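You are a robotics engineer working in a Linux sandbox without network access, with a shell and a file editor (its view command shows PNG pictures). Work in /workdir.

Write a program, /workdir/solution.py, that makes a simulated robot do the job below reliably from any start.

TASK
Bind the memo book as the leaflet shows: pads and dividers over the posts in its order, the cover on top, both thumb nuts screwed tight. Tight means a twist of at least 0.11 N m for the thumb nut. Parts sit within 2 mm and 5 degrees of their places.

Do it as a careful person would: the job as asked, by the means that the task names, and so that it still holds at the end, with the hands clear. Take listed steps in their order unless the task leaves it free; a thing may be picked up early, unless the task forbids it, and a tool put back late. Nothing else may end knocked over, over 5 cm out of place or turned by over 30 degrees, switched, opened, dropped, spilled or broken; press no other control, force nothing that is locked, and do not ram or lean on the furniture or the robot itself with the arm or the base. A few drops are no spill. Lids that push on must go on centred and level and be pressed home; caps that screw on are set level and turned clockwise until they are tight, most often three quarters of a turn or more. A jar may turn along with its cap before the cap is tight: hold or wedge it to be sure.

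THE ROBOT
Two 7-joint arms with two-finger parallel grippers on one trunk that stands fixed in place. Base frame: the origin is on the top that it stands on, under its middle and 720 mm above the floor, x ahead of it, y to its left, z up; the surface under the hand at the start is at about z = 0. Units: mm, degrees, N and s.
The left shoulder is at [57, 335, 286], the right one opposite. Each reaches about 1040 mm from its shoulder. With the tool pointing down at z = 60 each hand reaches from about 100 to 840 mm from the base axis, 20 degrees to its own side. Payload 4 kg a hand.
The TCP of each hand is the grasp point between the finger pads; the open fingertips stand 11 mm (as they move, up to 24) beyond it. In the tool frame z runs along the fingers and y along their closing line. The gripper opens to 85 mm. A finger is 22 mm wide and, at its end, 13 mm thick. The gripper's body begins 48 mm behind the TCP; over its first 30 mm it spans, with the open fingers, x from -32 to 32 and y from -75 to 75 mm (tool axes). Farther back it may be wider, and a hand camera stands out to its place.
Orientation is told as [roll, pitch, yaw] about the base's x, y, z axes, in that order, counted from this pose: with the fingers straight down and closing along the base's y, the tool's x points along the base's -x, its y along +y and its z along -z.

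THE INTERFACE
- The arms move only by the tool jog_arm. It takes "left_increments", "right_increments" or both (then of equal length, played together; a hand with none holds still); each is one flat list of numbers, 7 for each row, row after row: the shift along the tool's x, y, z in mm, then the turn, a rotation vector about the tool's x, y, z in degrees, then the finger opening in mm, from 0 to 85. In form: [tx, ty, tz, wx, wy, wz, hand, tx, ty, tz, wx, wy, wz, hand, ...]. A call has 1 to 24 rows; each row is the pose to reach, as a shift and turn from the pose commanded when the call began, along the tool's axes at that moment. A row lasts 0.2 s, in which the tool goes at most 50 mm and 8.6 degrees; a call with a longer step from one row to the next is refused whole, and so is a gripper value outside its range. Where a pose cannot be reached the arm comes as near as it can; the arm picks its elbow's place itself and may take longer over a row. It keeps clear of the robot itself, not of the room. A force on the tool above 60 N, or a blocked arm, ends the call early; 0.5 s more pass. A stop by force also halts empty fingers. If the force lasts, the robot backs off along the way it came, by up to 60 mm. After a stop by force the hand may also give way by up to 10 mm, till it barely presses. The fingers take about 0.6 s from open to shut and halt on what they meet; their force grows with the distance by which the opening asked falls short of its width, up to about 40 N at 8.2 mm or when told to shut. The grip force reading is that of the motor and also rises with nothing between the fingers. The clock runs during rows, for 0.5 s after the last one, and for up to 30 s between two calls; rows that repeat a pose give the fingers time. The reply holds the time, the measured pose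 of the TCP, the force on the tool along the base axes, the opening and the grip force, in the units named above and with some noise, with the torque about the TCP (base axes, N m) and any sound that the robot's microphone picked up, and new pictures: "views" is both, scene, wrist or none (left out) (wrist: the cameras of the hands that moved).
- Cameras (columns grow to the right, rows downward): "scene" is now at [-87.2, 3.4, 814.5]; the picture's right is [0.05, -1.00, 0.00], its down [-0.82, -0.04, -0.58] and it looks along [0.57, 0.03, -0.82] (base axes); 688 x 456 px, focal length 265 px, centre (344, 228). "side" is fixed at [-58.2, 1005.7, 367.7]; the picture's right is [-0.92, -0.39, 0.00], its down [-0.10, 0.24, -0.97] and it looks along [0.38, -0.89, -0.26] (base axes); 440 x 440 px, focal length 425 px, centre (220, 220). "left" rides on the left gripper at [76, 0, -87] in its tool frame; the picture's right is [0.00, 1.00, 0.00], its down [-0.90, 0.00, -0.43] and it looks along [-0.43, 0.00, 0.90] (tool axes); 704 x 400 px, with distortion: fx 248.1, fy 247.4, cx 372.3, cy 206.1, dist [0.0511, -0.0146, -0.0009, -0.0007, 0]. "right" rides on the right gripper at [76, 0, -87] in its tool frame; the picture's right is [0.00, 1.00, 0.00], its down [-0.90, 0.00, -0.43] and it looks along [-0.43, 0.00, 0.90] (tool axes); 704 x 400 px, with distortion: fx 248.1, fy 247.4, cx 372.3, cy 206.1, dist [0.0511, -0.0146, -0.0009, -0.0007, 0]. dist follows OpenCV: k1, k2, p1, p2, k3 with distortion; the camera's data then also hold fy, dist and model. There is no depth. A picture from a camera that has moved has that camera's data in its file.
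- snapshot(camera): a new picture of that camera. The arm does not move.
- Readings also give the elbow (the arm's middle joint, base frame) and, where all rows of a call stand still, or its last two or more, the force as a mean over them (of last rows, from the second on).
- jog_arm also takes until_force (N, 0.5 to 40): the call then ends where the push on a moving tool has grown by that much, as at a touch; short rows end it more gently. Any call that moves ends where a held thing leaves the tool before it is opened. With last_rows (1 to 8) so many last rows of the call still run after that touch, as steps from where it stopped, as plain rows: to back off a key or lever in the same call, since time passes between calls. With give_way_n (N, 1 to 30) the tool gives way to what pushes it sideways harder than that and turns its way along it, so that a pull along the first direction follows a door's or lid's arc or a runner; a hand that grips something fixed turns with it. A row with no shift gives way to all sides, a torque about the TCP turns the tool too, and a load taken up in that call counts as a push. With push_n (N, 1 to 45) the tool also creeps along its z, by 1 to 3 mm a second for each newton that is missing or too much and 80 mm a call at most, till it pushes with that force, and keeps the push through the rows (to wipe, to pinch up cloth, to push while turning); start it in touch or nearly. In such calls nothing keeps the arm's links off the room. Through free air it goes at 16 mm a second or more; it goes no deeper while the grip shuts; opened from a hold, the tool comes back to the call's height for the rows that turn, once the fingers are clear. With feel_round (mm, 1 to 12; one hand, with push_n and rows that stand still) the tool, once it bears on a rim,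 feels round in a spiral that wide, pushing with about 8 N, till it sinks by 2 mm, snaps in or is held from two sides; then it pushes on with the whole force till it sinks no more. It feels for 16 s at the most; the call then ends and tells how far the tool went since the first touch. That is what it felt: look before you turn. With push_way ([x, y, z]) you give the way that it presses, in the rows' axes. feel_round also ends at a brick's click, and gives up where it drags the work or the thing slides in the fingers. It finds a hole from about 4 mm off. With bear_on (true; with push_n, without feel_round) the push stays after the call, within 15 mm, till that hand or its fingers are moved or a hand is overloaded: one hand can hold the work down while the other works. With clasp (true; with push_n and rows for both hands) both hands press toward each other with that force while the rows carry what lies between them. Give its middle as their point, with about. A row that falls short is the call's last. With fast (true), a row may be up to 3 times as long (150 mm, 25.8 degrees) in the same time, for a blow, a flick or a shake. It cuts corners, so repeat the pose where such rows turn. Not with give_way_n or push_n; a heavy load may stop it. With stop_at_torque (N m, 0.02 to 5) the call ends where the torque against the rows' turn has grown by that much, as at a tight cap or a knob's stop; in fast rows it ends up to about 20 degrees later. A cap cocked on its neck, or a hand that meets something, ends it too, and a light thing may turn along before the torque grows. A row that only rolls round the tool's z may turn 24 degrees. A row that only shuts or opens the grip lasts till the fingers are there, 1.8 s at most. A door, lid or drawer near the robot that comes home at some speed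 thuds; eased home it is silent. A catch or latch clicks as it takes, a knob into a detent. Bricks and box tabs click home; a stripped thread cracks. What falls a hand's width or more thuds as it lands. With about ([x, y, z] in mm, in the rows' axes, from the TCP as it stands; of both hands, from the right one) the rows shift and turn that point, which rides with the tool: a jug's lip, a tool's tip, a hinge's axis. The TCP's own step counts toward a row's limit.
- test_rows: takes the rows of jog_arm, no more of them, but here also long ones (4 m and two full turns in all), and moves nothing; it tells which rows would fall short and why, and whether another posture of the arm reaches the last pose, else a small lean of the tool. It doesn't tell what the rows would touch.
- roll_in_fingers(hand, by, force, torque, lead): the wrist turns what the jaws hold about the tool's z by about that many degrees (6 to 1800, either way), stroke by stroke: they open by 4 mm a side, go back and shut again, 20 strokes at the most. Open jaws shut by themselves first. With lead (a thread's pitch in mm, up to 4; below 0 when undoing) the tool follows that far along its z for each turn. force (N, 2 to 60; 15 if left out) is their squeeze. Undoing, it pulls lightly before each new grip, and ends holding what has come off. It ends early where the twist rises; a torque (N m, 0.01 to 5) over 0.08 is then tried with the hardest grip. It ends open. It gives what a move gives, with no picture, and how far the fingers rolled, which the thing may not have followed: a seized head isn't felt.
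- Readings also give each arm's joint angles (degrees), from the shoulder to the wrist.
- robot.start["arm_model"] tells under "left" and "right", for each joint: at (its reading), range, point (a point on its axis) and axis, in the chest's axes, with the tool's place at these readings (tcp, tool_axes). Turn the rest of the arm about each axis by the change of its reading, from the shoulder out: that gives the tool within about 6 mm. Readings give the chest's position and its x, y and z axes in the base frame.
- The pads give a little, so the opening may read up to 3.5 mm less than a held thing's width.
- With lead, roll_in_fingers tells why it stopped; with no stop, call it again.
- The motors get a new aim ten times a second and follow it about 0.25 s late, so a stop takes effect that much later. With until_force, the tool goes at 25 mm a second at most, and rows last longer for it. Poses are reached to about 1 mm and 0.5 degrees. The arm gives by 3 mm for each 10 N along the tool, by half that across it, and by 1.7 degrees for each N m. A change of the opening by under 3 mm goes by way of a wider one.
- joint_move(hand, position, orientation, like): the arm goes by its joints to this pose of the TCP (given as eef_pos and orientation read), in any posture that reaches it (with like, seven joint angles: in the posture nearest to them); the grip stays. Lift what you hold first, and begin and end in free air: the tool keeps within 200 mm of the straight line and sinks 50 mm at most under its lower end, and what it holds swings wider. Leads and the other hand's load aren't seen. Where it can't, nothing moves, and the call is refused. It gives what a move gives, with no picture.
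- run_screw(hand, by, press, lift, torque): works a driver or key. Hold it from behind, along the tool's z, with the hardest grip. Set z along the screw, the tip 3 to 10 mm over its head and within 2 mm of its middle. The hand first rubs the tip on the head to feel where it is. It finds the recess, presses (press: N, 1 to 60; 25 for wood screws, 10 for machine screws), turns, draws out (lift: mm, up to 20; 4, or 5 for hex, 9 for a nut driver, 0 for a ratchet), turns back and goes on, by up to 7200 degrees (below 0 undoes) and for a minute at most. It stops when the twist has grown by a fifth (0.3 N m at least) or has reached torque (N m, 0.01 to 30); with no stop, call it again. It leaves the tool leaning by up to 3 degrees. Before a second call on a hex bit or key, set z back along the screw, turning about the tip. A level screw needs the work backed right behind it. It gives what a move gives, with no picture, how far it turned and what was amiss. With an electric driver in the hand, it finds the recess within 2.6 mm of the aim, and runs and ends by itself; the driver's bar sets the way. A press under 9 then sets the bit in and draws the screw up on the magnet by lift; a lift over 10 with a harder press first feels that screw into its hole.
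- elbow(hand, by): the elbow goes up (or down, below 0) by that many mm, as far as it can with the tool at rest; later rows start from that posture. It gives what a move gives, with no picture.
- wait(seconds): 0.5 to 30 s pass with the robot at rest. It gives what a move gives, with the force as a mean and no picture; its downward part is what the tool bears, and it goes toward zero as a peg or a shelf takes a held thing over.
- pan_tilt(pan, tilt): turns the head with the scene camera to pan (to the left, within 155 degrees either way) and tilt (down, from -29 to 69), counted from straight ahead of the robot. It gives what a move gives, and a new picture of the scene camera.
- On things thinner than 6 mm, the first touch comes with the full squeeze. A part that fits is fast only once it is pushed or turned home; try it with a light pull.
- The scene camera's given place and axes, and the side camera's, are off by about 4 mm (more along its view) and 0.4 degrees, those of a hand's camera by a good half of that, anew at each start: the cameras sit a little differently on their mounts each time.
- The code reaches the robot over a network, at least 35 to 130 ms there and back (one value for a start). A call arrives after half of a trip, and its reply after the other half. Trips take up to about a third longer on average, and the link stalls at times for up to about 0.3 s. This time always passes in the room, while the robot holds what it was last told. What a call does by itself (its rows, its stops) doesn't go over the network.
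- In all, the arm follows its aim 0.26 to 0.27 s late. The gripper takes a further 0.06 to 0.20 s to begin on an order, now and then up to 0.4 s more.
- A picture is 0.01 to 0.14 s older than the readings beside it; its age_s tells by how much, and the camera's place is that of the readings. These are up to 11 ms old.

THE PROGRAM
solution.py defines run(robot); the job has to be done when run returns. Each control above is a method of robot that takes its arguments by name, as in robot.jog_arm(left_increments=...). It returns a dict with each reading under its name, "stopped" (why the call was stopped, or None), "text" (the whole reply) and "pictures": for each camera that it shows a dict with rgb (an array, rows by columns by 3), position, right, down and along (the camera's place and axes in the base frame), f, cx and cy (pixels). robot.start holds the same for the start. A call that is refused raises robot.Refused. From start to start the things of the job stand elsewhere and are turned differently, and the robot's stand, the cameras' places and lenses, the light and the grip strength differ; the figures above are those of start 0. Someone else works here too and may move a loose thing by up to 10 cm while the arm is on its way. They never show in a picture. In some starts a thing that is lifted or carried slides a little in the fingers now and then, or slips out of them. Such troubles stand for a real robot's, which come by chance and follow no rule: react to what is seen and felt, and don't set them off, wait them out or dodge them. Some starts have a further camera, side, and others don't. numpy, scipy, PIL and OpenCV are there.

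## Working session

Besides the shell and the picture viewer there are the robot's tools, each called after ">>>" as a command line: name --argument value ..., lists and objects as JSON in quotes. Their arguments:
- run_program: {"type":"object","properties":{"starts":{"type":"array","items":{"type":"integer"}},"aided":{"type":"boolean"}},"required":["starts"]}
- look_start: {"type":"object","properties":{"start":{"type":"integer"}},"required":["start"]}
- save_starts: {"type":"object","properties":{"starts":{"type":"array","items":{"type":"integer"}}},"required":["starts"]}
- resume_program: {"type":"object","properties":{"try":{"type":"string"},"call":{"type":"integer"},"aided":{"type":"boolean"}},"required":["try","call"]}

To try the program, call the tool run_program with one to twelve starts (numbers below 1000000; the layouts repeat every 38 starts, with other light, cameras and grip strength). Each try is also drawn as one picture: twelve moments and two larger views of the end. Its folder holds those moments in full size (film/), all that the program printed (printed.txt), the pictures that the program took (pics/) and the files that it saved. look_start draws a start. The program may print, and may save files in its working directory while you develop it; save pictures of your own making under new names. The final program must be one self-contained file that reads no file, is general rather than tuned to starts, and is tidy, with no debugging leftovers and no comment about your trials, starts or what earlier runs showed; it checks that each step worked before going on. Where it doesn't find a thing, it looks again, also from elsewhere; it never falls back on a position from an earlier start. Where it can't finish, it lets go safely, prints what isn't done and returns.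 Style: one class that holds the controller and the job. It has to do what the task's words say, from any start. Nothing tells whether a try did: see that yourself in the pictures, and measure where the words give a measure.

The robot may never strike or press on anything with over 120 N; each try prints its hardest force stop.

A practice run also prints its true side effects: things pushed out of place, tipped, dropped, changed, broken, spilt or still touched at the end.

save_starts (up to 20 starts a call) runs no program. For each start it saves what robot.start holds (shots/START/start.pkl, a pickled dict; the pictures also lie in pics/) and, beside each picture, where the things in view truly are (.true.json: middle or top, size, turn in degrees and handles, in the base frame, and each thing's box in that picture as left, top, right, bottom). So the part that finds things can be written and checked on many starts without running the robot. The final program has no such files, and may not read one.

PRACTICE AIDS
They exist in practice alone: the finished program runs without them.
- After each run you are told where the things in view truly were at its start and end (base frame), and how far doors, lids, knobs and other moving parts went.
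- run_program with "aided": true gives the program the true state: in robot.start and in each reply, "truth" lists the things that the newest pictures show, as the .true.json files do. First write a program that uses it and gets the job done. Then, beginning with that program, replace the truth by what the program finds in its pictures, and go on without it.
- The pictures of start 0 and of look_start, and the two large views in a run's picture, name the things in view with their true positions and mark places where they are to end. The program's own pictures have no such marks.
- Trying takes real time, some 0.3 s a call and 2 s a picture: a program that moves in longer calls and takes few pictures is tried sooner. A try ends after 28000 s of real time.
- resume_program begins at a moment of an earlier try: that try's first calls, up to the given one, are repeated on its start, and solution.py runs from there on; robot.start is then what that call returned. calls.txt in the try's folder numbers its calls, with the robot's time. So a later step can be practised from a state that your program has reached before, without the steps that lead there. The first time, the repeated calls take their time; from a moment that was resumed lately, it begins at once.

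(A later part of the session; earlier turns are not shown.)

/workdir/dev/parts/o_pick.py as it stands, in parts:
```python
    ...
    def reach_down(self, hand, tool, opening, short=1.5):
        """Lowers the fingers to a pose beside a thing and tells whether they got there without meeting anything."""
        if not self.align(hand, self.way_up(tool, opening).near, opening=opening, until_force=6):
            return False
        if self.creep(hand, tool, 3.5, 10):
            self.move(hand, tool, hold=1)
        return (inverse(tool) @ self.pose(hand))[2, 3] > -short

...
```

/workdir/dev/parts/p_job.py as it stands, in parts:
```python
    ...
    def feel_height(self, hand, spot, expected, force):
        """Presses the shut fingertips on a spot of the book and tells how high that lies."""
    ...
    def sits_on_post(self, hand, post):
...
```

View /workdir/runs/032_start281/film.png

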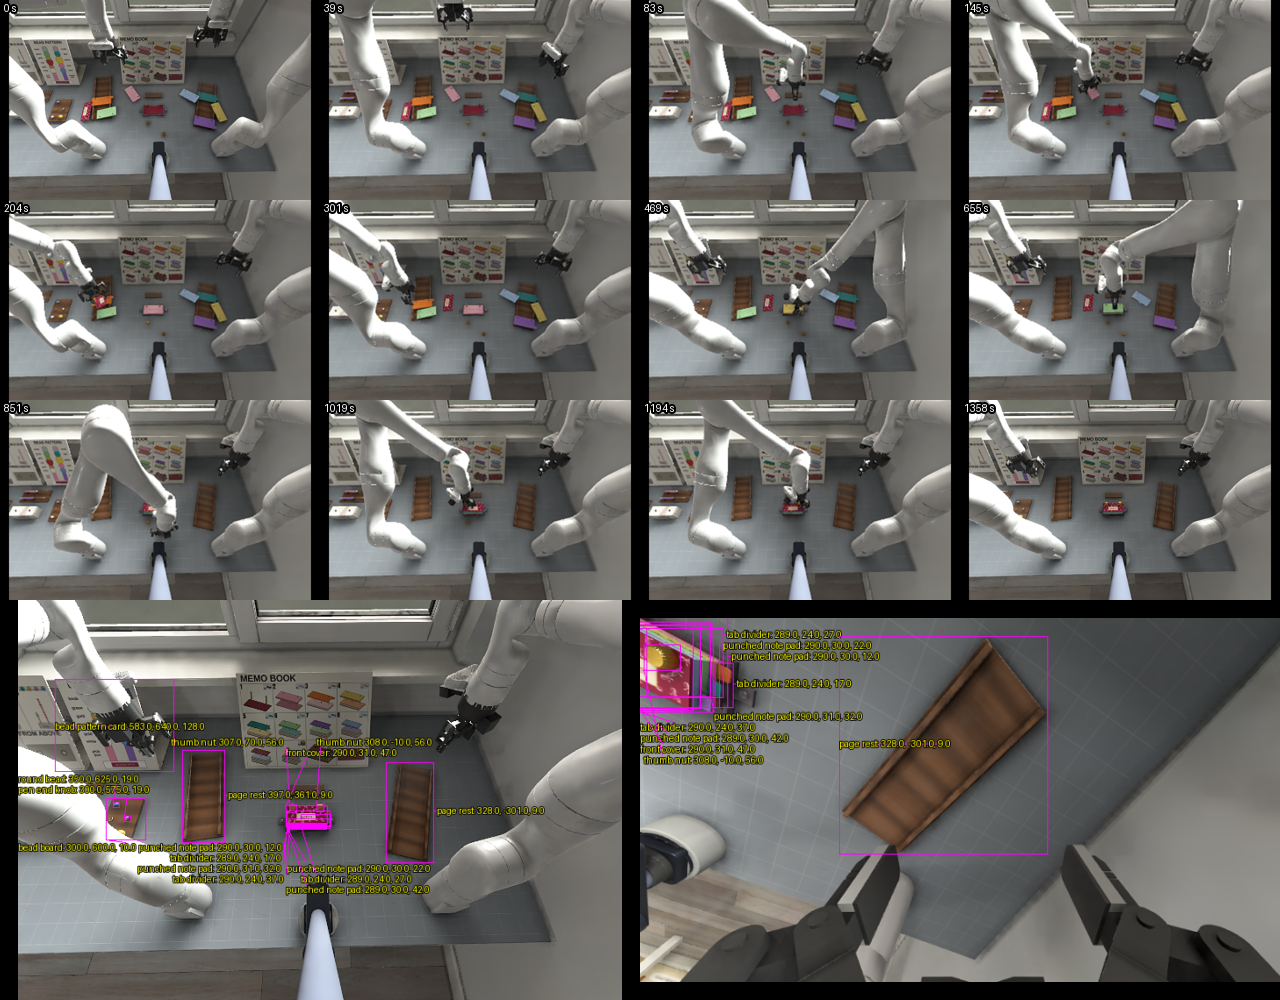

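```bash
cd /workdir; awk '$1>=671 && $1<=730' runs/032_start298/log.txt | cut -c1-210 | head -24; echo; awk '$1>=646 && $1<=690' runs/032_start277/log.txt | cut -c1-210 | head -14
```

```text
 671.3   =pick -> False 
 671.3   next move[cover(538.6,485.3,11.6 y6 t9.4) s0.94 book=True ['l3.3', 'l7.5'] grasp[l<508.2,482.1,31.4 y-174 t19> c3.3 u-33 p-10 r0 o71 b7.6]] 6.6s
 681.2   =take_in 2items [538.6 485.3  11.6] 160 -> None cover(583.9,452.4,1.7 y6 t0.3)s0.94 err[-0.1  0.4 -0.3]y1t0
 681.2   next move[cover(583.9,452.4,1.7 y6 t0.3) s0.94 book=True ['l5.2', 'l9.9'] grasp[l<564.7,450.5,20.1 y-174 t10> c5.2 u-19 p10 r-0 o71 b3.0]] 3.9s
 681.2   pick move[cover(583.9,452.4,1.7 y6 t0.3) s0.94 book=True ['l5.2', 'l9.9'] grasp[l<564.7,450.5,20.1 y-174 t10> c5.2 u-19 p10 r-0 o71 b3.0]]
 687.6     fit cover(583.5,452.3,1.4 y5 t0.8) s0.91  err[-0.5  0.3 -0.6]y0t1
 687.6    =still_there cover(583.8,452.4,1.7 y6 t0.4) s0.94 view -> True  err[-0.2  0.4 -0.3]y1t0
 700.0    =creep left <564.6,450.6,20.1 y-174 t10> 3.5 10 -> True <564.0,451.8,20.8 y-174 t10> F[-0.4  0.2  0.3] w71.1
 701.0    =reach_down left <564.6,450.6,20.1 y-174 t10> 71.0 -> True <564.4,450.4,19.5 y-175 t10> F[0.3 0.  0.2] w71.1
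 702.9    =set_opening left 49.0 -> True <564.2,450.3,21.4 y-175 t10> F[ 0.8 -0.7  1.8] w58.0
 705.4    =creep left <554.0,459.0,50.5 y-175 t10> 15 0 -> True <554.5,458.8,48.5 y-175 t10> F[ 0.6 -0.2  0.8] w58.0
 706.8    =still_held -> True grip[16.4  0.1 22.8] p10.4 r0.5 fit0.84 err[-0.3  0.4  0.5]y-0t1
 706.8   =pick -> True 
 706.8   =ready_for_book -> False 
 706.8   set_down
 711.4    =still_held -> True grip[16.5  0.1 22.9] p10.4 r0.5 fit0.89 err[-0.   0.4 -0.5]y-0t0
 716.0    =creep left <350.3,272.0,18.2 y-115 t10> 3 11 -> False <351.7,271.1,21.5 y-115 t10> F[-0.1  0.2  0.8] w58.0
 717.4    =set_opening left 69.0 -> True <351.7,271.1,21.4 y-115 t10> F[-0.5  0.1 -0.2] w68.7
 718.8   next move[cover(360.4,289.5,1.5 y65 t0.0) s0.94 book=True ['l1.3', 'l1.8', 'r3.5'] grasp[l<361.7,292.4,20.1 y-115 t10> c1.3 u3 p-10 r0 o71 b3.0]] 2.4s
 725.2   =take_in 2items [360.4 289.5   1.5] 160 -> None cover(360.5,289.5,1.3 y65 t0.0)s0.95 err[-0.5  0.5 -0.7]y-0t0
 725.2   next move[cover(360.5,289.5,1.3 y65 t0.0) s0.95 book=True ['l1.3', 'l1.8', 'r3.5'] grasp[l<361.9,292.4,20.1 y-115 t10> c1.3 u3 p-10 r0 o71 b3.0]] 1.8s
 725.2   pick move[cover(360.5,289.5,1.3 y65 t0.0) s0.95 book=True ['l1.3', 'l1.8', 'r3.5'] grasp[l<361.9,292.4,20.1 y-115 t10> c1.3 u3 p-10 r0 o71 b3.0]]
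 729.5     fit cover(360.5,289.7,1.9 y65 t0.1) s0.89  err[-0.5  0.7 -0.1]y-0t0
 729.5    =still_there cover(360.5,289.5,1.4 y65 t0.1) s0.95 view -> True  err[-0.5  0.5 -0.6]y-0t0

 646.0   =pick -> False 
 646.0   next move[cover(327.5,238.2,1.7 y127 t0.4) s0.92 book=True ['l1.5', 'r2.0', 'l2.1', 'r2.3'] grasp[l<336.8,226.1,20.1 y127 t10> c1.5 u-15 p-10 r0 o71 b3.0]] 1.5s
 651.3   =take_in 2items [327.5 238.2   1.7] 160 -> None cover(378.3,243.2,2.0 y128 t0.7)s0.93 err[0.3 0.2 0. ]y-0t1
 651.3   next move[cover(378.3,243.2,2.0 y128 t0.7) s0.93 book=True ['l1.3', 'l1.8', 'r1.8', 'r2.1'] grasp[l<380.3,240.6,20.1 y128 t10> c1.3 u-3 p-10 r0 o71 b3.0]] 1.2s
 651.3   pick move[cover(378.3,243.2,2.0 y128 t0.7) s0.93 book=True ['l1.3', 'l1.8', 'r1.8', 'r2.1'] grasp[l<380.3,240.6,20.1 y128 t10> c1.3 u-3 p-10 r0 o71 b3.0]]
 655.3     fit cover(378.8,243.0,1.1 y128 t1.0) s0.92  err[ 0.8 -0.  -0.9]y-0t1
 655.3    =still_there cover(378.5,243.2,1.5 y128 t0.3) s0.93 view -> True  err[ 0.5  0.2 -0.5]y-0t0
 665.4    =creep left <380.5,240.6,20.1 y128 t10> 3.5 10 -> True <381.4,238.4,20.7 y128 t10> F[0.1 0.9 0.1] w71.1
 666.4    =reach_down left <380.5,240.6,20.1 y128 t10> 71.0 -> True <380.7,241.2,20.6 y128 t10> F[-0.6  0.   0.7] w71.1
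 667.6    =set_opening left 49.0 -> True <381.0,240.9,21.2 y128 t10> F[-1.  0.  3.] w58.0
 670.1    =creep left <381.0,240.9,53.2 y128 t10> 15 0 -> True <380.3,241.2,52.4 y128 t10> F[ 0.5 -0.2  0.4] w58.0
 671.5    =still_held -> True grip[-0.2  0.  20.1] p-9.5 r-0.0 fit0.81 err[-0.8  0.8 -0.2]y0t0
 671.5   =pick -> True 
 671.5   thread
```

>>> run_program --starts '[282,285,287,289,290,291,292,293]' --aided true

```text
start 282: the program ran to its end; ended at 1159 s after 412 calls; force stops 0; side effects: none; picture: runs/033_start282/film.png
truly, at the start (base frame, mm): punched note pad middle [298.0, 98.0, 4.0], turned -104.0 degrees; tab divider middle [308.0, 221.0, 19.0], turned -88.0 degrees; punched note pad middle [217.0, -346.0, 15.0], turned 0.0 degrees; tab divider middle [467.0, -412.0, 19.0], turned -100.0 degrees; punched note pad middle [195.0, 159.0, 19.0], turned 92.0 degrees; tab divider middle [296.0, -381.0, 19.0], turned -101.0 degrees; punched note pad middle [201.0, -238.0, 4.0], turned 172.0 degrees; front cover middle [397.0, 8.0, 11.0], turned -63.0 degrees; thumb nut middle [417.0, -168.0, 8.0], turned 136.0 degrees; thumb nut middle [349.0, -141.0, 8.0], turned 176.0 degrees; page rest middle [425.0, -398.0, 9.0], turned -100.0 degrees; leaflet middle [607.0, -70.0, 118.0], turned -90.0 degrees; nut board middle [400.0, -70.0, 8.0], turned -90.0 degrees; page rest middle [351.0, 229.0, 9.0], turned -88.0 degrees; back cover middle [290.0, -70.0, 31.0], turned -90.0 degrees
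truly, at the end (base frame, mm): punched note pad middle [290.0, -70.0, 12.0], turned -89.0 degrees; tab divider middle [290.0, -77.0, 17.0], turned -89.0 degrees; punched note pad middle [290.0, -71.0, 22.0], turned -89.0 degrees; tab divider middle [290.0, -77.0, 27.0], turned -89.0 degrees; punched note pad middle [290.0, -71.0, 32.0], turned -89.0 degrees; tab divider middle [290.0, -77.0, 37.0], turned -89.0 degrees; punched note pad middle [290.0, -71.0, 42.0], turned -89.0 degrees; front cover middle [290.0, -71.0, 47.0], turned -89.0 degrees; thumb nut middle [308.0, -110.0, 56.0], turned -128.0 degrees; thumb nut middle [308.0, -30.0, 56.0], turned 28.0 degrees; page rest middle [425.0, -398.0, 9.0], turned -100.0 degrees; page rest middle [351.0, 229.0, 9.0], turned -88.0 degrees; beehive bead middle [250.0, 475.0, 22.0], turned -90.0 degrees; bead board middle [300.0, 500.0, 10.0], turned -90.0 degrees; round bead middle [250.0, 525.0, 19.0], turned -90.0 degrees; bead pattern card middle [584.0, 540.0, 128.0], turned -90.0 degrees
The book is bound in the leaflet's order, and both nuts took 0.16 N m.

start 285: the program ran to its end; ended at 1342 s after 479 calls; force stops 0; side effects: none; picture: runs/033_start285/film.png
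truly, at the start (base frame, mm): punched note pad middle [619.0, 181.0, 8.0], turned 6.0 degrees; tab divider middle [368.0, 199.0, 19.0], turned -96.0 degrees; punched note pad middle [402.0, -183.0, 12.0], turned 175.0 degrees; tab divider middle [317.0, -446.0, 19.0], turned -88.0 degrees; punched note pad middle [237.0, 155.0, 17.0], turned 166.0 degrees; tab divider middle [143.0, -452.0, 19.0], turned -88.0 degrees; punched note pad middle [382.0, -279.0, 4.0], turned -154.0 degrees; front cover middle [590.0, 257.0, 12.0], turned 175.0 degrees; thumb nut middle [164.0, -100.0, 8.0], turned 105.0 degrees; thumb nut middle [224.0, -224.0, 8.0], turned -121.0 degrees; page rest middle [274.0, -441.0, 9.0], turned -88.0 degrees; page rest middle [412.0, 201.0, 9.0], turned -96.0 degrees; nut board middle [400.0, -120.0, 8.0], turned -90.0 degrees; leaflet middle [603.0, -110.0, 118.0], turned -89.0 degrees; back cover middle [290.0, -120.0, 31.0], turned -90.0 degrees
truly, at the end (base frame, mm): punched note pad middle [290.0, -120.0, 12.0], turned -90.0 degrees; tab divider middle [291.0, -127.0, 17.0], turned -89.0 degrees; punched note pad middle [290.0, -120.0, 22.0], turned -90.0 degrees; tab divider middle [290.0, -127.0, 27.0], turned -90.0 degrees; punched note pad middle [290.0, -121.0, 32.0], turned -90.0 degrees; tab divider middle [290.0, -127.0, 37.0], turned -90.0 degrees; punched note pad middle [290.0, -121.0, 42.0], turned -90.0 degrees; front cover middle [290.0, -120.0, 47.0], turned -90.0 degrees; thumb nut middle [308.0, -80.0, 56.0], turned -50.0 degrees; thumb nut middle [309.0, -160.0, 56.0], turned -27.0 degrees; page rest middle [274.0, -441.0, 9.0], turned -88.0 degrees; page rest middle [412.0, 201.0, 9.0], turned -96.0 degrees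; pen end knob middle [300.0, 425.0, 19.0], turned -90.0 degrees; beehive bead middle [250.0, 425.0, 22.0], turned -90.0 degrees; bead board middle [300.0, 450.0, 10.0], turned -90.0 degrees; round bead middle [250.0, 475.0, 19.0], turned -90.0 degrees
The book is bound in the leaflet's order, and both nuts took 0.16 N m.

start 287: the program ran to its end; ended at 1845 s after 584 calls; force stops 0; side effects: none; picture: runs/033_start287/film.png
truly, at the start (base frame, mm): punched note pad middle [400.0, -242.0, 15.0], turned 73.0 degrees; tab divider middle [287.0, -15.0, 19.0], turned -93.0 degrees; punched note pad middle [432.0, -635.0, 18.0], turned -92.0 degrees; tab divider middle [303.0, -648.0, 19.0], turned -84.0 degrees; punched note pad middle [232.0, -26.0, 22.0], turned -73.0 degrees; tab divider middle [130.0, -666.0, 19.0], turned -84.0 degrees; punched note pad middle [99.0, -711.0, 20.0], turned -84.0 degrees; front cover middle [494.0, 20.0, 18.0], turned 49.0 degrees; thumb nut middle [191.0, -144.0, 8.0], turned 72.0 degrees; thumb nut middle [368.0, -433.0, 8.0], turned -172.0 degrees; page rest middle [259.0, -646.0, 9.0], turned -84.0 degrees; page rest middle [331.0, -10.0, 9.0], turned -93.0 degrees; leaflet middle [593.0, -327.0, 118.0], turned -88.0 degrees; window handle middle [779.0, -143.0, 607.0], turned to 0.0 degrees (shut 0.0, open 90.0); bead pattern card middle [584.0, 290.0, 128.0], turned -90.0 degrees; nut board middle [395.0, -300.0, 8.0], turned -95.0 degrees
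truly, at the end (base frame, mm): punched note pad middle [290.0, -319.0, 12.0], turned -89.0 degrees; tab divider middle [291.0, -326.0, 17.0], turned -89.0 degrees; punched note pad middle [290.0, -320.0, 22.0], turned -90.0 degrees; tab divider middle [290.0, -326.0, 27.0], turned -90.0 degrees; punched note pad middle [291.0, -320.0, 32.0], turned -89.0 degrees; tab divider middle [290.0, -326.0, 37.0], turned -90.0 degrees; punched note pad middle [290.0, -319.0, 42.0], turned -90.0 degrees; front cover middle [290.0, -319.0, 47.0], turned -90.0 degrees; thumb nut middle [308.0, -280.0, 56.0], turned 76.0 degrees; thumb nut middle [308.0, -360.0, 56.0], turned -72.0 degrees; round bead middle [350.0, 275.0, 19.0], turned -90.0 degrees; spacer bead middle [300.0, 275.0, 16.0], turned -90.0 degrees; pen end knob middle [300.0, 225.0, 19.0], turned -90.0 degrees; bead pattern card middle [584.0, 290.0, 128.0], turned -90.0 degrees; bead board middle [300.0, 250.0, 10.0], turned -90.0 degrees; page rest middle [259.0, -646.0, 9.0], turned -84.0 degrees
truly, parts that move: window handle turns from 0 (shut) to 90 (open) degrees: 0 at the start, 0 to 0 on the way, 0 at the end
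The book is bound in the leaflet's order, and both nuts took 0.16 N m.

start 289: the program ran to its end; ended at 1244 s after 466 calls; force stops 0; side effects: none; picture: runs/033_start289/film.png
truly, at the start (base frame, mm): punched note pad middle [243.0, 465.0, 24.0], turned -12.0 degrees; tab divider middle [277.0, 508.0, 19.0], turned -101.0 degrees; punched note pad middle [267.0, -169.0, 24.0], turned 155.0 degrees; tab divider middle [289.0, -128.0, 19.0], turned -85.0 degrees; punched note pad middle [205.0, 179.0, 4.0], turned -105.0 degrees; tab divider middle [116.0, -143.0, 19.0], turned -85.0 degrees; punched note pad middle [315.0, 38.0, 6.0], turned -71.0 degrees; front cover middle [502.0, 523.0, 14.0], turned -111.0 degrees; thumb nut middle [432.0, 92.0, 8.0], turned -49.0 degrees; thumb nut middle [413.0, 286.0, 8.0], turned 94.0 degrees; bead pattern card middle [583.0, 790.0, 128.0], turned -90.0 degrees; nut board middle [400.0, 180.0, 8.0], turned -90.0 degrees; page rest middle [246.0, -126.0, 9.0], turned -85.0 degrees; back cover middle [290.0, 180.0, 31.0], turned -90.0 degrees; page rest middle [321.0, 506.0, 9.0], turned -101.0 degrees; round bead middle [350.0, 775.0, 19.0], turned -90.0 degrees
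truly, at the end (base frame, mm): punched note pad middle [290.0, 180.0, 12.0], turned -90.0 degrees; tab divider middle [289.0, 174.0, 17.0], turned -89.0 degrees; punched note pad middle [289.0, 180.0, 22.0], turned -89.0 degrees; tab divider middle [290.0, 173.0, 27.0], turned -89.0 degrees; punched note pad middle [289.0, 180.0, 32.0], turned -89.0 degrees; tab divider middle [290.0, 174.0, 37.0], turned -89.0 degrees; punched note pad middle [290.0, 181.0, 42.0], turned -89.0 degrees; front cover middle [290.0, 180.0, 47.0], turned -89.0 degrees; thumb nut middle [308.0, 140.0, 56.0], turned 35.0 degrees; thumb nut middle [307.0, 220.0, 56.0], turned 123.0 degrees; page rest middle [321.0, 506.0, 9.0], turned -101.0 degrees; beehive bead middle [250.0, 725.0, 22.0], turned -90.0 degrees; bead board middle [300.0, 750.0, 10.0], turned -90.0 degrees; page rest middle [246.0, -126.0, 9.0], turned -85.0 degrees; bead pattern card middle [583.0, 790.0, 128.0], turned -90.0 degrees; pen display block middle [280.0, 940.0, 24.0], turned -90.0 degrees
The book is bound in the leaflet's order, and both nuts took 0.16 N m.

start 290: the program ran to its end; ended at 1250 s after 456 calls; force stops 0; side effects: none; picture: runs/033_start290/film.png
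truly, at the start (base frame, mm): punched note pad middle [349.0, 368.0, 23.0], turned 159.0 degrees; tab divider middle [282.0, 320.0, 19.0], turned -96.0 degrees; punched note pad middle [185.0, -169.0, 4.0], turned 165.0 degrees; tab divider middle [346.0, -371.0, 19.0], turned -90.0 degrees; punched note pad middle [191.0, 290.0, 22.0], turned 134.0 degrees; tab divider middle [171.0, -371.0, 19.0], turned -90.0 degrees; punched note pad middle [279.0, -440.0, 17.0], turned 75.0 degrees; front cover middle [498.0, 345.0, 16.0], turned -143.0 degrees; thumb nut middle [257.0, 162.0, 8.0], turned 56.0 degrees; thumb nut middle [385.0, 121.0, 8.0], turned 112.0 degrees; leaflet middle [599.0, -9.0, 118.0], turned -91.0 degrees; nut board middle [400.0, -20.0, 8.0], turned -90.0 degrees; back cover middle [290.0, -20.0, 31.0], turned -90.0 degrees; page rest middle [326.0, 322.0, 9.0], turned -96.0 degrees; page rest middle [302.0, -365.0, 9.0], turned -90.0 degrees; bead pattern card middle [583.0, 590.0, 128.0], turned -90.0 degrees
truly, at the end (base frame, mm): punched note pad middle [290.0, -20.0, 12.0], turned -90.0 degrees; tab divider middle [291.0, -26.0, 17.0], turned -90.0 degrees; punched note pad middle [290.0, -19.0, 22.0], turned -90.0 degrees; tab divider middle [290.0, -27.0, 27.0], turned -90.0 degrees; punched note pad middle [290.0, -20.0, 32.0], turned -90.0 degrees; tab divider middle [290.0, -27.0, 37.0], turned -89.0 degrees; punched note pad middle [290.0, -20.0, 42.0], turned -89.0 degrees; front cover middle [290.0, -20.0, 47.0], turned -90.0 degrees; thumb nut middle [307.0, 20.0, 56.0], turned 136.0 degrees; thumb nut middle [308.0, -60.0, 56.0], turned 89.0 degrees; page rest middle [326.0, 322.0, 9.0], turned -96.0 degrees; page rest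 middle [302.0, -365.0, 9.0], turned -90.0 degrees; beehive bead middle [250.0, 525.0, 22.0], turned -90.0 degrees; bead board middle [300.0, 550.0, 10.0], turned -90.0 degrees; bead pattern card middle [583.0, 590.0, 128.0], turned -90.0 degrees
The book is bound in the leaflet's order, and both nuts took 0.16 N m.

start 291: the program ran to its end; ended at 1451 s after 527 calls; force stops 0; side effects: none; picture: runs/033_start291/film.png
truly, at the start (base frame, mm): punched note pad middle [239.0, -49.0, 24.0], turned 177.0 degrees; tab divider middle [265.0, -102.0, 19.0], turned -96.0 degrees; punched note pad middle [285.0, -570.0, 17.0], turned -62.0 degrees; tab divider middle [328.0, -670.0, 19.0], turned -66.0 degrees; punched note pad middle [190.0, -397.0, 4.0], turned -69.0 degrees; tab divider middle [169.0, -741.0, 19.0], turned -66.0 degrees; punched note pad middle [109.0, -634.0, 14.0], turned -71.0 degrees; front cover middle [408.0, -362.0, 17.0], turned 37.0 degrees; thumb nut middle [374.0, -213.0, 8.0], turned 138.0 degrees; thumb nut middle [368.0, -515.0, 8.0], turned 134.0 degrees; leaflet middle [607.0, -420.0, 118.0], turned -90.0 degrees; nut board middle [410.0, -384.0, 8.0], turned -93.0 degrees; back cover middle [290.0, -420.0, 31.0], turned -90.0 degrees; page rest middle [309.0, -100.0, 9.0], turned -96.0 degrees; page rest middle [285.0, -682.0, 9.0], turned -66.0 degrees; bead pattern card middle [584.0, 190.0, 128.0], turned -90.0 degrees
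truly, at the end (base frame, mm): punched note pad middle [289.0, -420.0, 12.0], turned -90.0 degrees; tab divider middle [290.0, -427.0, 17.0], turned -90.0 degrees; punched note pad middle [290.0, -420.0, 22.0], turned -90.0 degrees; tab divider middle [290.0, -427.0, 27.0], turned -90.0 degrees; punched note pad middle [290.0, -420.0, 32.0], turned -89.0 degrees; tab divider middle [289.0, -426.0, 37.0], turned -90.0 degrees; punched note pad middle [289.0, -420.0, 42.0], turned -89.0 degrees; front cover middle [290.0, -420.0, 47.0], turned -89.0 degrees; thumb nut middle [308.0, -460.0, 56.0], turned 56.0 degrees; thumb nut middle [307.0, -380.0, 56.0], turned 12.0 degrees; beadable pen middle [380.0, 339.0, 24.0], turned 90.0 degrees; beadable pen middle [430.0, 339.0, 24.0], turned 90.0 degrees; pen display block middle [280.0, 340.0, 24.0], turned -90.0 degrees; pen rest middle [405.0, 340.0, 11.0], turned -90.0 degrees; round bead middle [350.0, 175.0, 19.0], turned -90.0 degrees; spacer bead middle [300.0, 175.0, 16.0], turned -90.0 degrees
The book is bound in the leaflet's order, and both nuts took 0.16 N m.

start 292: the program ran to its end; ended at 1470 s after 572 calls; force stops 0; side effects: none; picture: runs/033_start292/film.png
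truly, at the start (base frame, mm): punched note pad middle [290.0, 85.0, 16.0], turned 143.0 degrees; tab divider middle [216.0, -20.0, 19.0], turned -82.0 degrees; punched note pad middle [387.0, -627.0, 21.0], turned 26.0 degrees; tab divider middle [413.0, -554.0, 19.0], turned -76.0 degrees; punched note pad middle [70.0, -128.0, 4.0], turned -21.0 degrees; tab divider middle [244.0, -595.0, 19.0], turned -76.0 degrees; punched note pad middle [377.0, -475.0, 19.0], turned -136.0 degrees; front cover middle [388.0, 63.0, 20.0], turned -70.0 degrees; thumb nut middle [200.0, -366.0, 8.0], turned -6.0 degrees; thumb nut middle [303.0, -336.0, 8.0], turned -172.0 degrees; leaflet middle [597.0, -209.0, 118.0], turned -92.0 degrees; page rest middle [369.0, -558.0, 9.0], turned -76.0 degrees; nut board middle [400.0, -220.0, 8.0], turned -90.0 degrees; page rest middle [258.0, -7.0, 9.0], turned -82.0 degrees; back cover middle [290.0, -220.0, 31.0], turned -90.0 degrees
truly, at the end (base frame, mm): punched note pad middle [291.0, -221.0, 12.0], turned -90.0 degrees; tab divider middle [290.0, -228.0, 17.0], turned -90.0 degrees; punched note pad middle [291.0, -220.0, 22.0], turned -90.0 degrees; tab divider middle [291.0, -227.0, 27.0], turned -90.0 degrees; punched note pad middle [290.0, -221.0, 32.0], turned -90.0 degrees; tab divider middle [291.0, -227.0, 37.0], turned -90.0 degrees; punched note pad middle [290.0, -221.0, 42.0], turned -90.0 degrees; front cover middle [290.0, -221.0, 47.0], turned -90.0 degrees; thumb nut middle [309.0, -260.0, 56.0], turned -139.0 degrees; thumb nut middle [309.0, -180.0, 56.0], turned -9.0 degrees; bead board middle [300.0, 350.0, 10.0], turned -90.0 degrees; beehive bead middle [250.0, 325.0, 22.0], turned -90.0 degrees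; bead pattern card middle [584.0, 390.0, 128.0], turned -90.0 degrees; page rest middle [369.0, -558.0, 9.0], turned -76.0 degrees; pen display block middle [280.0, 540.0, 24.0], turned -90.0 degrees; pen rest middle [405.0, 540.0, 11.0], turned -90.0 degrees
The book is bound in the leaflet's order, and both nuts took 0.16 N m.

start 293: the program ran to its end; ended at 1362 s after 498 calls; force stops 0; side effects: none; picture: runs/033_start293/film.png
truly, at the start (base frame, mm): punched note pad middle [327.0, 52.0, 4.0], turned 2.0 degrees; tab divider middle [254.0, 163.0, 19.0], turned -90.0 degrees; punched note pad middle [242.0, -332.0, 21.0], turned 158.0 degrees; tab divider middle [337.0, -406.0, 19.0], turned -93.0 degrees; punched note pad middle [89.0, 179.0, 13.0], turned -157.0 degrees; tab divider middle [163.0, -398.0, 19.0], turned -93.0 degrees; punched note pad middle [460.0, -455.0, 19.0], turned 76.0 degrees; front cover middle [297.0, 228.0, 21.0], turned 10.0 degrees; thumb nut middle [186.0, -168.0, 8.0], turned -125.0 degrees; thumb nut middle [226.0, -3.0, 8.0], turned 92.0 degrees; page rest middle [294.0, -397.0, 9.0], turned -93.0 degrees; leaflet middle [596.0, -158.0, 118.0], turned -90.0 degrees; nut board middle [400.0, -120.0, 8.0], turned -90.0 degrees; back cover middle [290.0, -120.0, 31.0], turned -90.0 degrees
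truly, at the end (base frame, mm): punched note pad middle [290.0, -120.0, 12.0], turned -89.0 degrees; tab divider middle [290.0, -127.0, 17.0], turned -89.0 degrees; punched note pad middle [290.0, -120.0, 22.0], turned -90.0 degrees; tab divider middle [290.0, -127.0, 27.0], turned -90.0 degrees; punched note pad middle [290.0, -120.0, 32.0], turned -90.0 degrees; tab divider middle [290.0, -126.0, 37.0], turned -90.0 degrees; punched note pad middle [290.0, -121.0, 42.0], turned -90.0 degrees; front cover middle [290.0, -121.0, 47.0], turned -90.0 degrees; thumb nut middle [308.0, -160.0, 56.0], turned -16.0 degrees; thumb nut middle [307.0, -80.0, 56.0], turned 101.0 degrees; page rest middle [294.0, -397.0, 9.0], turned -93.0 degrees; pen end knob middle [300.0, 425.0, 19.0], turned -90.0 degrees; beehive bead middle [250.0, 425.0, 22.0], turned -90.0 degrees; page rest middle [298.0, 169.0, 9.0], turned -90.0 degrees; round bead middle [350.0, 475.0, 19.0], turned -90.0 degrees; bead board middle [300.0, 450.0, 10.0], turned -90.0 degrees
The book is bound in the leaflet's order, and both nuts took 0.16 N m.
```

```bash
cd /workdir; cat > dev/near.sh <<'E'
#!/bin/bash
for d in /workdir/runs/$1_start*; do echo "== $(basename $d)"; grep -E " ! |!!|=pick -> False|=thread -> False|=start_nut -> False|search|shove |unwind |Traceback|END|=look_at|ready_for|sits_on_post.*False|feel_height.*inf|tighten -> False|reach_down.*False" $d/log.txt | grep -v "rose to the torque" | cut -c1-110 | head -${2:-20}; done
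E
chmod +x dev/near.sh; dev/near.sh 033
```

```text
== 033_start282
1158.6  END bound 8 tight 2 real 2180 cpu 209 pics 79 mem 293
== 033_start285
 489.4   =ready_for_book -> False 
 597.1    =reach_down right <382.1,-278.7,21.2 y-154 t0> 69.0 -> False <382.4,-278.8,24.7 y-154 t0> F[-0.5 -0.
 599.9   =pick -> False 
 667.6   shove cover(589.5,257.2,12.2 y175 t21.8) s0.86 push[l<515.3,282.4,25.0 y175 t0> c5.3 by[ 32. -14.   0
 720.5   shove cover(618.3,258.0,11.6 y174 t20.8) s0.87 push[l<613.8,215.6,25.0 y84 t0> c4.4 by[ 4. 35.  0.] t
1342.2  END bound 8 tight 2 real 2403 cpu 334 pics 93 mem 295
== 033_start287
 192.5   =pick -> False 
 192.5   search pink
 193.6    ! jog_arm stopped in row 1 (left hand): the held thing left the tool; the commanded pose is now the 
 521.7   =ready_for_book -> False 
 691.6   =ready_for_book -> False 
 987.2   =ready_for_book -> False 
 992.7    ! jog_arm stopped in row 12 (right hand): the held thing left the tool; the commanded pose is now th
 992.7   search purple
1055.6   =ready_for_book -> False 
1844.8  END bound 8 tight 2 real 3162 cpu 612 pics 116 mem 300
== 033_start289
 263.9   =pick -> False 
 263.9   search yellow
 554.4   shove cover(501.9,522.8,14.8 y-111 t26.8) s0.92 push[l<529.6,593.6,25.0 y69 t0> c3.4 by[-12. -33.   0
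 631.1   =ready_for_book -> False 
1243.9  END bound 8 tight 2 real 2301 cpu 246 pics 94 mem 294
== 033_start290
 508.8   shove purple(171.3,-364.3,19.2 y-90 t0.2) s0.95 push[l<133.2,-354.1,34.8 y180 t35> c6.4 by[60. -0.  0
 559.7   =look_at left [ 226.3 -364.5   19. ] 200 (55, -55) 89.8 -> [] 
1249.9  END bound 8 tight 2 real 2344 cpu 286 pics 89 mem 293
== 033_start291
   5.3  unwind left
  23.4   ! joint_move left
  23.4  =unwind -> None <378.9,299.8,170.1 y174 t0> F[-0.5  0.1 -0.7] w85.1 q[-10.  14. -18. 120.   6.  47.  -
 547.1   =pick -> False 
 680.5    ! jog_arm stopped in row 3 (right hand): the held thing left the tool; the commanded pose is now the
 680.5   =pick -> False 
 680.5   search blue
1067.5   =pick -> False 
1067.5   search nut
1100.8   =ready_for_book -> False 
1138.6   =ready_for_book -> False 
1451.4  END bound 8 tight 2 real 2754 cpu 381 pics 109 mem 294
== 033_start292
 361.2    ! jog_arm stopped in row 18 (right hand): the held thing left the tool; the commanded pose is now th
 460.9    =reach_down left <70.3,-128.2,21.2 y159 t0> 69.0 -> False <70.2,-128.9,24.3 y159 t0> F[ 0.5 -0.3  0.
 463.8   =pick -> False 
 739.8   =ready_for_book -> False 
 784.4   =ready_for_book -> False 
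 824.9    ! jog_arm stopped in row 9 (left hand): the held thing left the tool; the commanded pose is now the 
 824.9   =pick -> False 
 866.9    ! jog_arm stopped in row 9 (left hand): the held thing left the tool; the commanded pose is now the 
 866.9   =pick -> False 
1129.6   =pick -> False 
1155.0    ! jog_arm stopped in row 1 (left hand): the held thing left the tool; the commanded pose is now the 
1155.0   =pick -> False 
1155.0   search nut
1470.2  END bound 8 tight 2 real 2743 cpu 298 pics 114 mem 295
== 033_start293
 450.4   =pick -> False 
 536.0   shove purple(163.8,-391.0,18.9 y-93 t0.4) s0.93 push[l<125.8,-388.1,34.8 y177 t35> c7.8 by[58. 16.  0
 579.6    =reach_down left <125.8,-388.1,34.8 y177 t35> 0 -> False <131.7,-381.5,47.0 y177 t35> F[-0.1  0.9  0
 647.0   =ready_for_book -> False 
1361.6  END bound 8 tight 2 real 2393 cpu 343 pics 95 mem 294
```

```bash
cd /workdir; awk '$1>=570 && $1<=612' runs/033_start285/log.txt | cut -c1-200 | tail -12; echo; awk '$1>=440 && $1<=475' runs/033_start292/log.txt | cut -c1-200 | tail -10; echo; awk '$1>=530 && $1<=600' runs/033_start293/log.txt | cut -c1-200;  echo; awk '$1>=1110 && $1<=1190' runs/033_start292/log.txt | cut -c1-200
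```

```text
 576.6   next move[blue(382.1,-278.6,4.1 y-154 t0.4) s0.94 book=True ['r0.0', 'l2.3', 'r2.4', 'l2.5'] grasp[r<382.1,-278.6,21.2 y-154 t0> c0.0 u0 p0 r0 o69 b4.7]] 4.7s
 576.6   pick move[blue(382.1,-278.6,4.1 y-154 t0.4) s0.94 book=True ['r0.0', 'l2.3', 'r2.4', 'l2.5'] grasp[r<382.1,-278.6,21.2 y-154 t0> c0.0 u0 p0 r0 o69 b4.7]]
 585.6     fit blue(382.2,-278.8,3.8 y-154 t0.4) s0.91  err[ 0.2  0.2 -0.2]y-0t0
 585.6    =still_there blue(382.1,-278.7,4.0 y-154 t0.3) s0.94 view -> True  err[ 0.1  0.3 -0. ]y-0t0
 597.1    =creep right <382.1,-278.7,21.2 y-154 t0> 3.5 10 -> False <382.4,-278.8,24.7 y-154 t0> F[-0.5 -0.8  0.8] w68.7
 597.1    =reach_down right <382.1,-278.7,21.2 y-154 t0> 69.0 -> False <382.4,-278.8,24.7 y-154 t0> F[-0.5 -0.8  0.8] w68.7
 598.1    =set_opening right 69.0 -> True <382.4,-278.8,24.7 y-154 t0> F[ 0.9 -0.6  1.3] w68.7
 599.9   =pick -> False 
 599.9   next move[blue(382.1,-278.7,4.0 y-154 t0.3) s0.94 book=True ['r0.2', 'l2.5', 'r2.5', 'l2.7'] grasp[r<392.9,-273.5,21.2 y-154 t0> c0.2 u-12 p0 r0 o69 b4.7]] 3.7s
 606.5   =take_in 2items [ 382.1 -278.7    4. ] 160 -> None blue(313.7,-262.5,4.1 y-155 t0.5)s0.83 err[0.7 0.5 0.1]y0t1 nut(225.0,-224.0,7.4 y0 t0.0)s0.88 err[ 1.   0.  -0.6]y0t0
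 606.5   next move[blue(313.7,-262.5,4.1 y-155 t0.5) s0.83 book=True ['l0.6', 'l0.8', 'r0.9'] grasp[l<313.7,-262.5,21.2 y-155 t0> c0.6 u0 p0 r0 o69 b4.7]] 3.4s
 606.5   pick move[blue(313.7,-262.5,4.1 y-155 t0.5) s0.83 book=True ['l0.6', 'l0.8', 'r0.9'] grasp[l<313.7,-262.5,21.2 y-155 t0> c0.6 u0 p0 r0 o69 b4.7]]

 450.8     fit green(70.2,-128.2,4.5 y-21 t0.6) s0.93  err[ 0.2 -0.2  0.5]y-0t1
 450.8    =still_there green(70.3,-128.2,4.5 y-21 t0.3) s0.93 view -> True  err[ 0.3 -0.2  0.5]y-0t0
 460.9    =creep left <70.3,-128.2,21.2 y159 t0> 3.5 10 -> False <70.2,-128.9,24.3 y159 t0> F[ 0.5 -0.3  0.3] w69.0
 460.9    =reach_down left <70.3,-128.2,21.2 y159 t0> 69.0 -> False <70.2,-128.9,24.3 y159 t0> F[ 0.5 -0.3  0.3] w69.0
 461.9    =set_opening left 69.0 -> True <70.2,-129.0,24.3 y159 t0> F[0.7 1.  0.8] w69.0
 463.8   =pick -> False 
 463.8   next move[green(70.3,-128.2,4.5 y-21 t0.3) s0.93 book=True ['l0.2', 'l1.1', 'r5.3', 'r5.6'] grasp[l<59.1,-123.9,21.2 y159 t0> c0.2 u-12 p0 r0 o69 b4.7]] 4.4s
 471.8   =take_in 2items [  70.3 -128.2    4.5] 160 -> None green(3.3,-116.4,4.2 y-25 t0.3)s0.87 err[0.3 0.6 0.2]y-0t0
 471.8   next move[green(3.3,-116.4,4.2 y-25 t0.3) s0.87 book=True ['l1.0', 'l2.5', 'r3.1', 'r3.4'] grasp[l<-1.2,-114.3,21.0 y155 t10> c1.0 u-5 p-10 r0 o69 b8.1]] 4.9s
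 471.8   pick move[green(3.3,-116.4,4.2 y-25 t0.3) s0.87 book=True ['l1.0', 'l2.5', 'r3.1', 'r3.4'] grasp[l<-1.2,-114.3,21.0 y155 t10> c1.0 u-5 p-10 r0 o69 b8.1]]

 536.0   =take_in 2items [ 164.1 -390.7   19.9] 160 -> None purple(163.8,-391.0,18.9 y-93 t0.4)s0.93 err[ 0.5  0.5 -0.2]y0t0
 536.0   next move[purple(163.8,-391.0,18.9 y-93 t0.4) s0.93 book=False [] push[l<125.8,-388.1,34.8 y177 t35> c7.8 by[58. 16.  0.] to(216.9,-376.6,14.9 y-93 t7.8)]] 57.4s
 536.0   shove purple(163.8,-391.0,18.9 y-93 t0.4) s0.93 push[l<125.8,-388.1,34.8 y177 t35> c7.8 by[58. 16.  0.] to(216.9,-376.6,14.9 y-93 t7.8)]
 573.4     fit purple(163.5,-391.3,19.2 y-93 t0.5) s0.83  err[0.2 0.2 0.2]y0t0
 573.4    =still_there purple(163.9,-391.1,19.2 y-93 t0.4) s0.93 view -> True  err[0.6 0.4 0.2]y0t0
 579.6    =creep left <125.8,-388.1,34.8 y177 t35> 3.5 10 -> False <131.7,-381.5,47.0 y177 t35> F[-0.1  0.9  0.3] w0.0
 579.6    =reach_down left <125.8,-388.1,34.8 y177 t35> 0 -> False <131.7,-381.5,47.0 y177 t35> F[-0.1  0.9  0.3] w0.0
 581.4   next move[purple(163.9,-391.1,19.2 y-93 t0.4) s0.93 book=True ['r9.3', 'r9.4'] grasp[r<162.7,-415.2,33.0 y87 t30> c9.3 u24 p-30 r0 o69 b11.1]] 5.2s
 595.5   =take_in 2items [ 163.9 -391.1   19.2] 160 -> None purple(163.7,-391.0,18.6 y-93 t0.5)s0.94 err[ 0.4  0.5 -0.4]y0t1
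 595.5   next move[purple(163.7,-391.0,18.6 y-93 t0.5) s0.94 book=True ['r8.9', 'r9.0'] grasp[r<162.5,-415.1,33.0 y87 t30> c8.9 u24 p-30 r0 o69 b11.1]] 50.0s
 595.5   pick move[purple(163.7,-391.0,18.6 y-93 t0.5) s0.94 book=True ['r8.9', 'r9.0'] grasp[r<162.5,-415.1,33.0 y87 t30> c8.9 u24 p-30 r0 o69 b11.1]]

1110.1   ! roll_in_fingers the twist at the wrist rose to the torque asked for  346.0
1110.1   =roll right 720 -> True <308.4,-180.1,77.4 y75 t0> F[ 0.1  0.3 -0.5] w31.9
1111.8  =tighten -> True 
1111.8  bring nut start_nut
1111.8   next move[nut(200.7,-244.3,7.5 y-0 t0.0) s0.59 book=True ['l0.5', 'l0.7', 'r6.6', 'r6.8'] grasp[l<200.7,-244.3,28.1 y105 t0> c0.5 u0 p0 r0 o41 b11.0]] 1.1s
1123.6   =take_in 2items [ 200.7 -244.3    7.5] 160 -> None nut(199.7,-244.5,10.4 y43 t90.0)s0.75 err[ 1.7 -1.5  2.4]y0t90
1123.6   next move[nut(199.7,-244.5,10.4 y43 t90.0) s0.75 book=True ['l8.2', 'r10.3', 'l10.8'] grasp[l<204.9,-239.7,29.8 y-137 t20> c8.2 u-19 p70 r-0 o41 b11.0]] 1.1s
1123.6   pick move[nut(199.7,-244.5,10.4 y43 t90.0) s0.75 book=True ['l8.2', 'r10.3', 'l10.8'] grasp[l<204.9,-239.7,29.8 y-137 t20> c8.2 u-19 p70 r-0 o41 b11.0]]
1129.6    =still_there nut(199.7,-244.5,10.4 y43 t90.0) s0.75 view -> False  err[ 1.7 -1.5  2.4]y0t90
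1129.6   =pick -> False 
1129.6   next move[nut(199.7,-244.5,10.4 y43 t90.0) s0.75 book=True ['l7.9', 'r10.3', 'l11.1'] grasp[l<204.9,-239.7,29.8 y-137 t20> c7.9 u-19 p70 r-0 o41 b11.0]] 0.9s
1135.7   =take_in 2items [ 199.7 -244.5   10.4] 160 -> None nut(198.8,-242.6,7.4 y0 t0.0)s0.76 err[ 0.8  0.4 -0.6]y0t0
1135.7   next move[nut(198.8,-242.6,7.4 y0 t0.0) s0.76 book=True ['l0.0', 'l0.1', 'r7.2', 'r7.4'] grasp[l<198.8,-242.6,28.0 y-135 t0> c0.0 u-0 p0 r-0 o41 b11.0]] 1.0s
1135.7   pick move[nut(198.8,-242.6,7.4 y0 t0.0) s0.76 book=True ['l0.0', 'l0.1', 'r7.2', 'r7.4'] grasp[l<198.8,-242.6,28.0 y-135 t0> c0.0 u-0 p0 r-0 o41 b11.0]]
1140.2    =still_there nut(198.7,-242.9,7.2 y0 t0.0) s0.76 view -> True  err[ 0.7  0.1 -0.8]y0t0
1149.5    =creep left <198.7,-242.9,27.8 y-135 t0> 3.5 10 -> True <198.5,-242.9,27.8 y-135 t0> F[1.2 0.  0.9] w40.2
1150.5    =reach_down left <198.7,-242.9,27.8 y-135 t0> 40.6 -> True <198.6,-243.0,28.2 y-135 t0> F[ 0.3 -0.2 -0.4] w40.2
1151.8    =set_opening left 11.6 -> True <199.3,-243.2,27.9 y-135 t0> F[-0.6 -0.4  0.1] w20.1
1154.2    =creep left <199.3,-243.2,59.9 y-135 t0> 15 0 -> True <198.8,-242.7,59.5 y-135 t0> F[-0.2  0.6 -0.2] w11.9
1155.0    ! jog_arm stopped in row 1 (left hand): the held thing left the tool; the commanded pose is now the measured one  
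1155.0    =still_held -> False <198.7,-242.6,59.0 y-135 t0> F[-0.3 -0.5 -0.1] w11.9
1155.0   =pick -> False 
1155.0   search nut
1158.7    =take_in 2items [ 198.7 -242.9    0. ] 220 -> None nut(184.1,-227.2,6.9 y0 t0.0)s0.83 err[ 0.1  0.8 -1.1]y0t0
1158.7   next move[nut(184.1,-227.2,6.9 y0 t0.0) s0.83 book=True ['l0.0', 'l0.2', 'r7.7', 'r9.3'] grasp[l<184.1,-227.2,27.5 y-135 t0> c0.0 u-0 p0 r-0 o41 b11.0]] 1.4s
1164.7   =take_in 2items [ 184.1 -227.2    6.9] 160 -> None nut(183.8,-227.5,7.2 y-0 t0.0)s0.78 err[-0.2  0.5 -0.8]y0t0
1164.7   next move[nut(183.8,-227.5,7.2 y-0 t0.0) s0.78 book=True ['l0.0', 'l0.1', 'r7.4', 'r9.0'] grasp[l<183.8,-227.5,27.8 y-135 t0> c0.0 u-0 p0 r-0 o41 b11.0]] 1.2s
1164.7   pick move[nut(183.8,-227.5,7.2 y-0 t0.0) s0.78 book=True ['l0.0', 'l0.1', 'r7.4', 'r9.0'] grasp[l<183.8,-227.5,27.8 y-135 t0> c0.0 u-0 p0 r-0 o41 b11.0]]
1168.5    =still_there nut(183.9,-227.7,6.7 y-0 t0.0) s0.78 view -> True  err[-0.1  0.3 -1.3]y0t0
1178.1    =creep left <183.9,-227.7,27.3 y-135 t0> 3.5 10 -> True <184.1,-228.2,26.7 y-135 t0> F[0.  0.  0.6] w40.3
1179.1    =reach_down left <183.9,-227.7,27.3 y-135 t0> 40.6 -> True <183.2,-227.7,28.0 y-135 t0> F[-0.2 -0.3  0.5] w40.3
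1180.5    =set_opening left 11.6 -> True <183.3,-227.7,28.0 y-135 t0> F[ 0.7 -0.3 -0.3] w20.4
1182.9    =creep left <183.3,-227.7,60.0 y-135 t0> 15 0 -> True <183.5,-227.4,60.3 y-135 t0> F[ 0.2 -0.3 -1. ] w20.4
1184.3    =still_held -> True grip[ 0.3 -0.2 19.8] p-0.2 r0.0 fit0.78 err[0.6 0.  0.3]y0t-1
1184.3   =pick -> True 
1184.3   start_nut
1188.5    =still_held -> True grip[ 0.2 -0.3 19.6] p-0.2 r-0.1 fit0.69 err[ 0.5 -0.2  0.4]y0t-1
```

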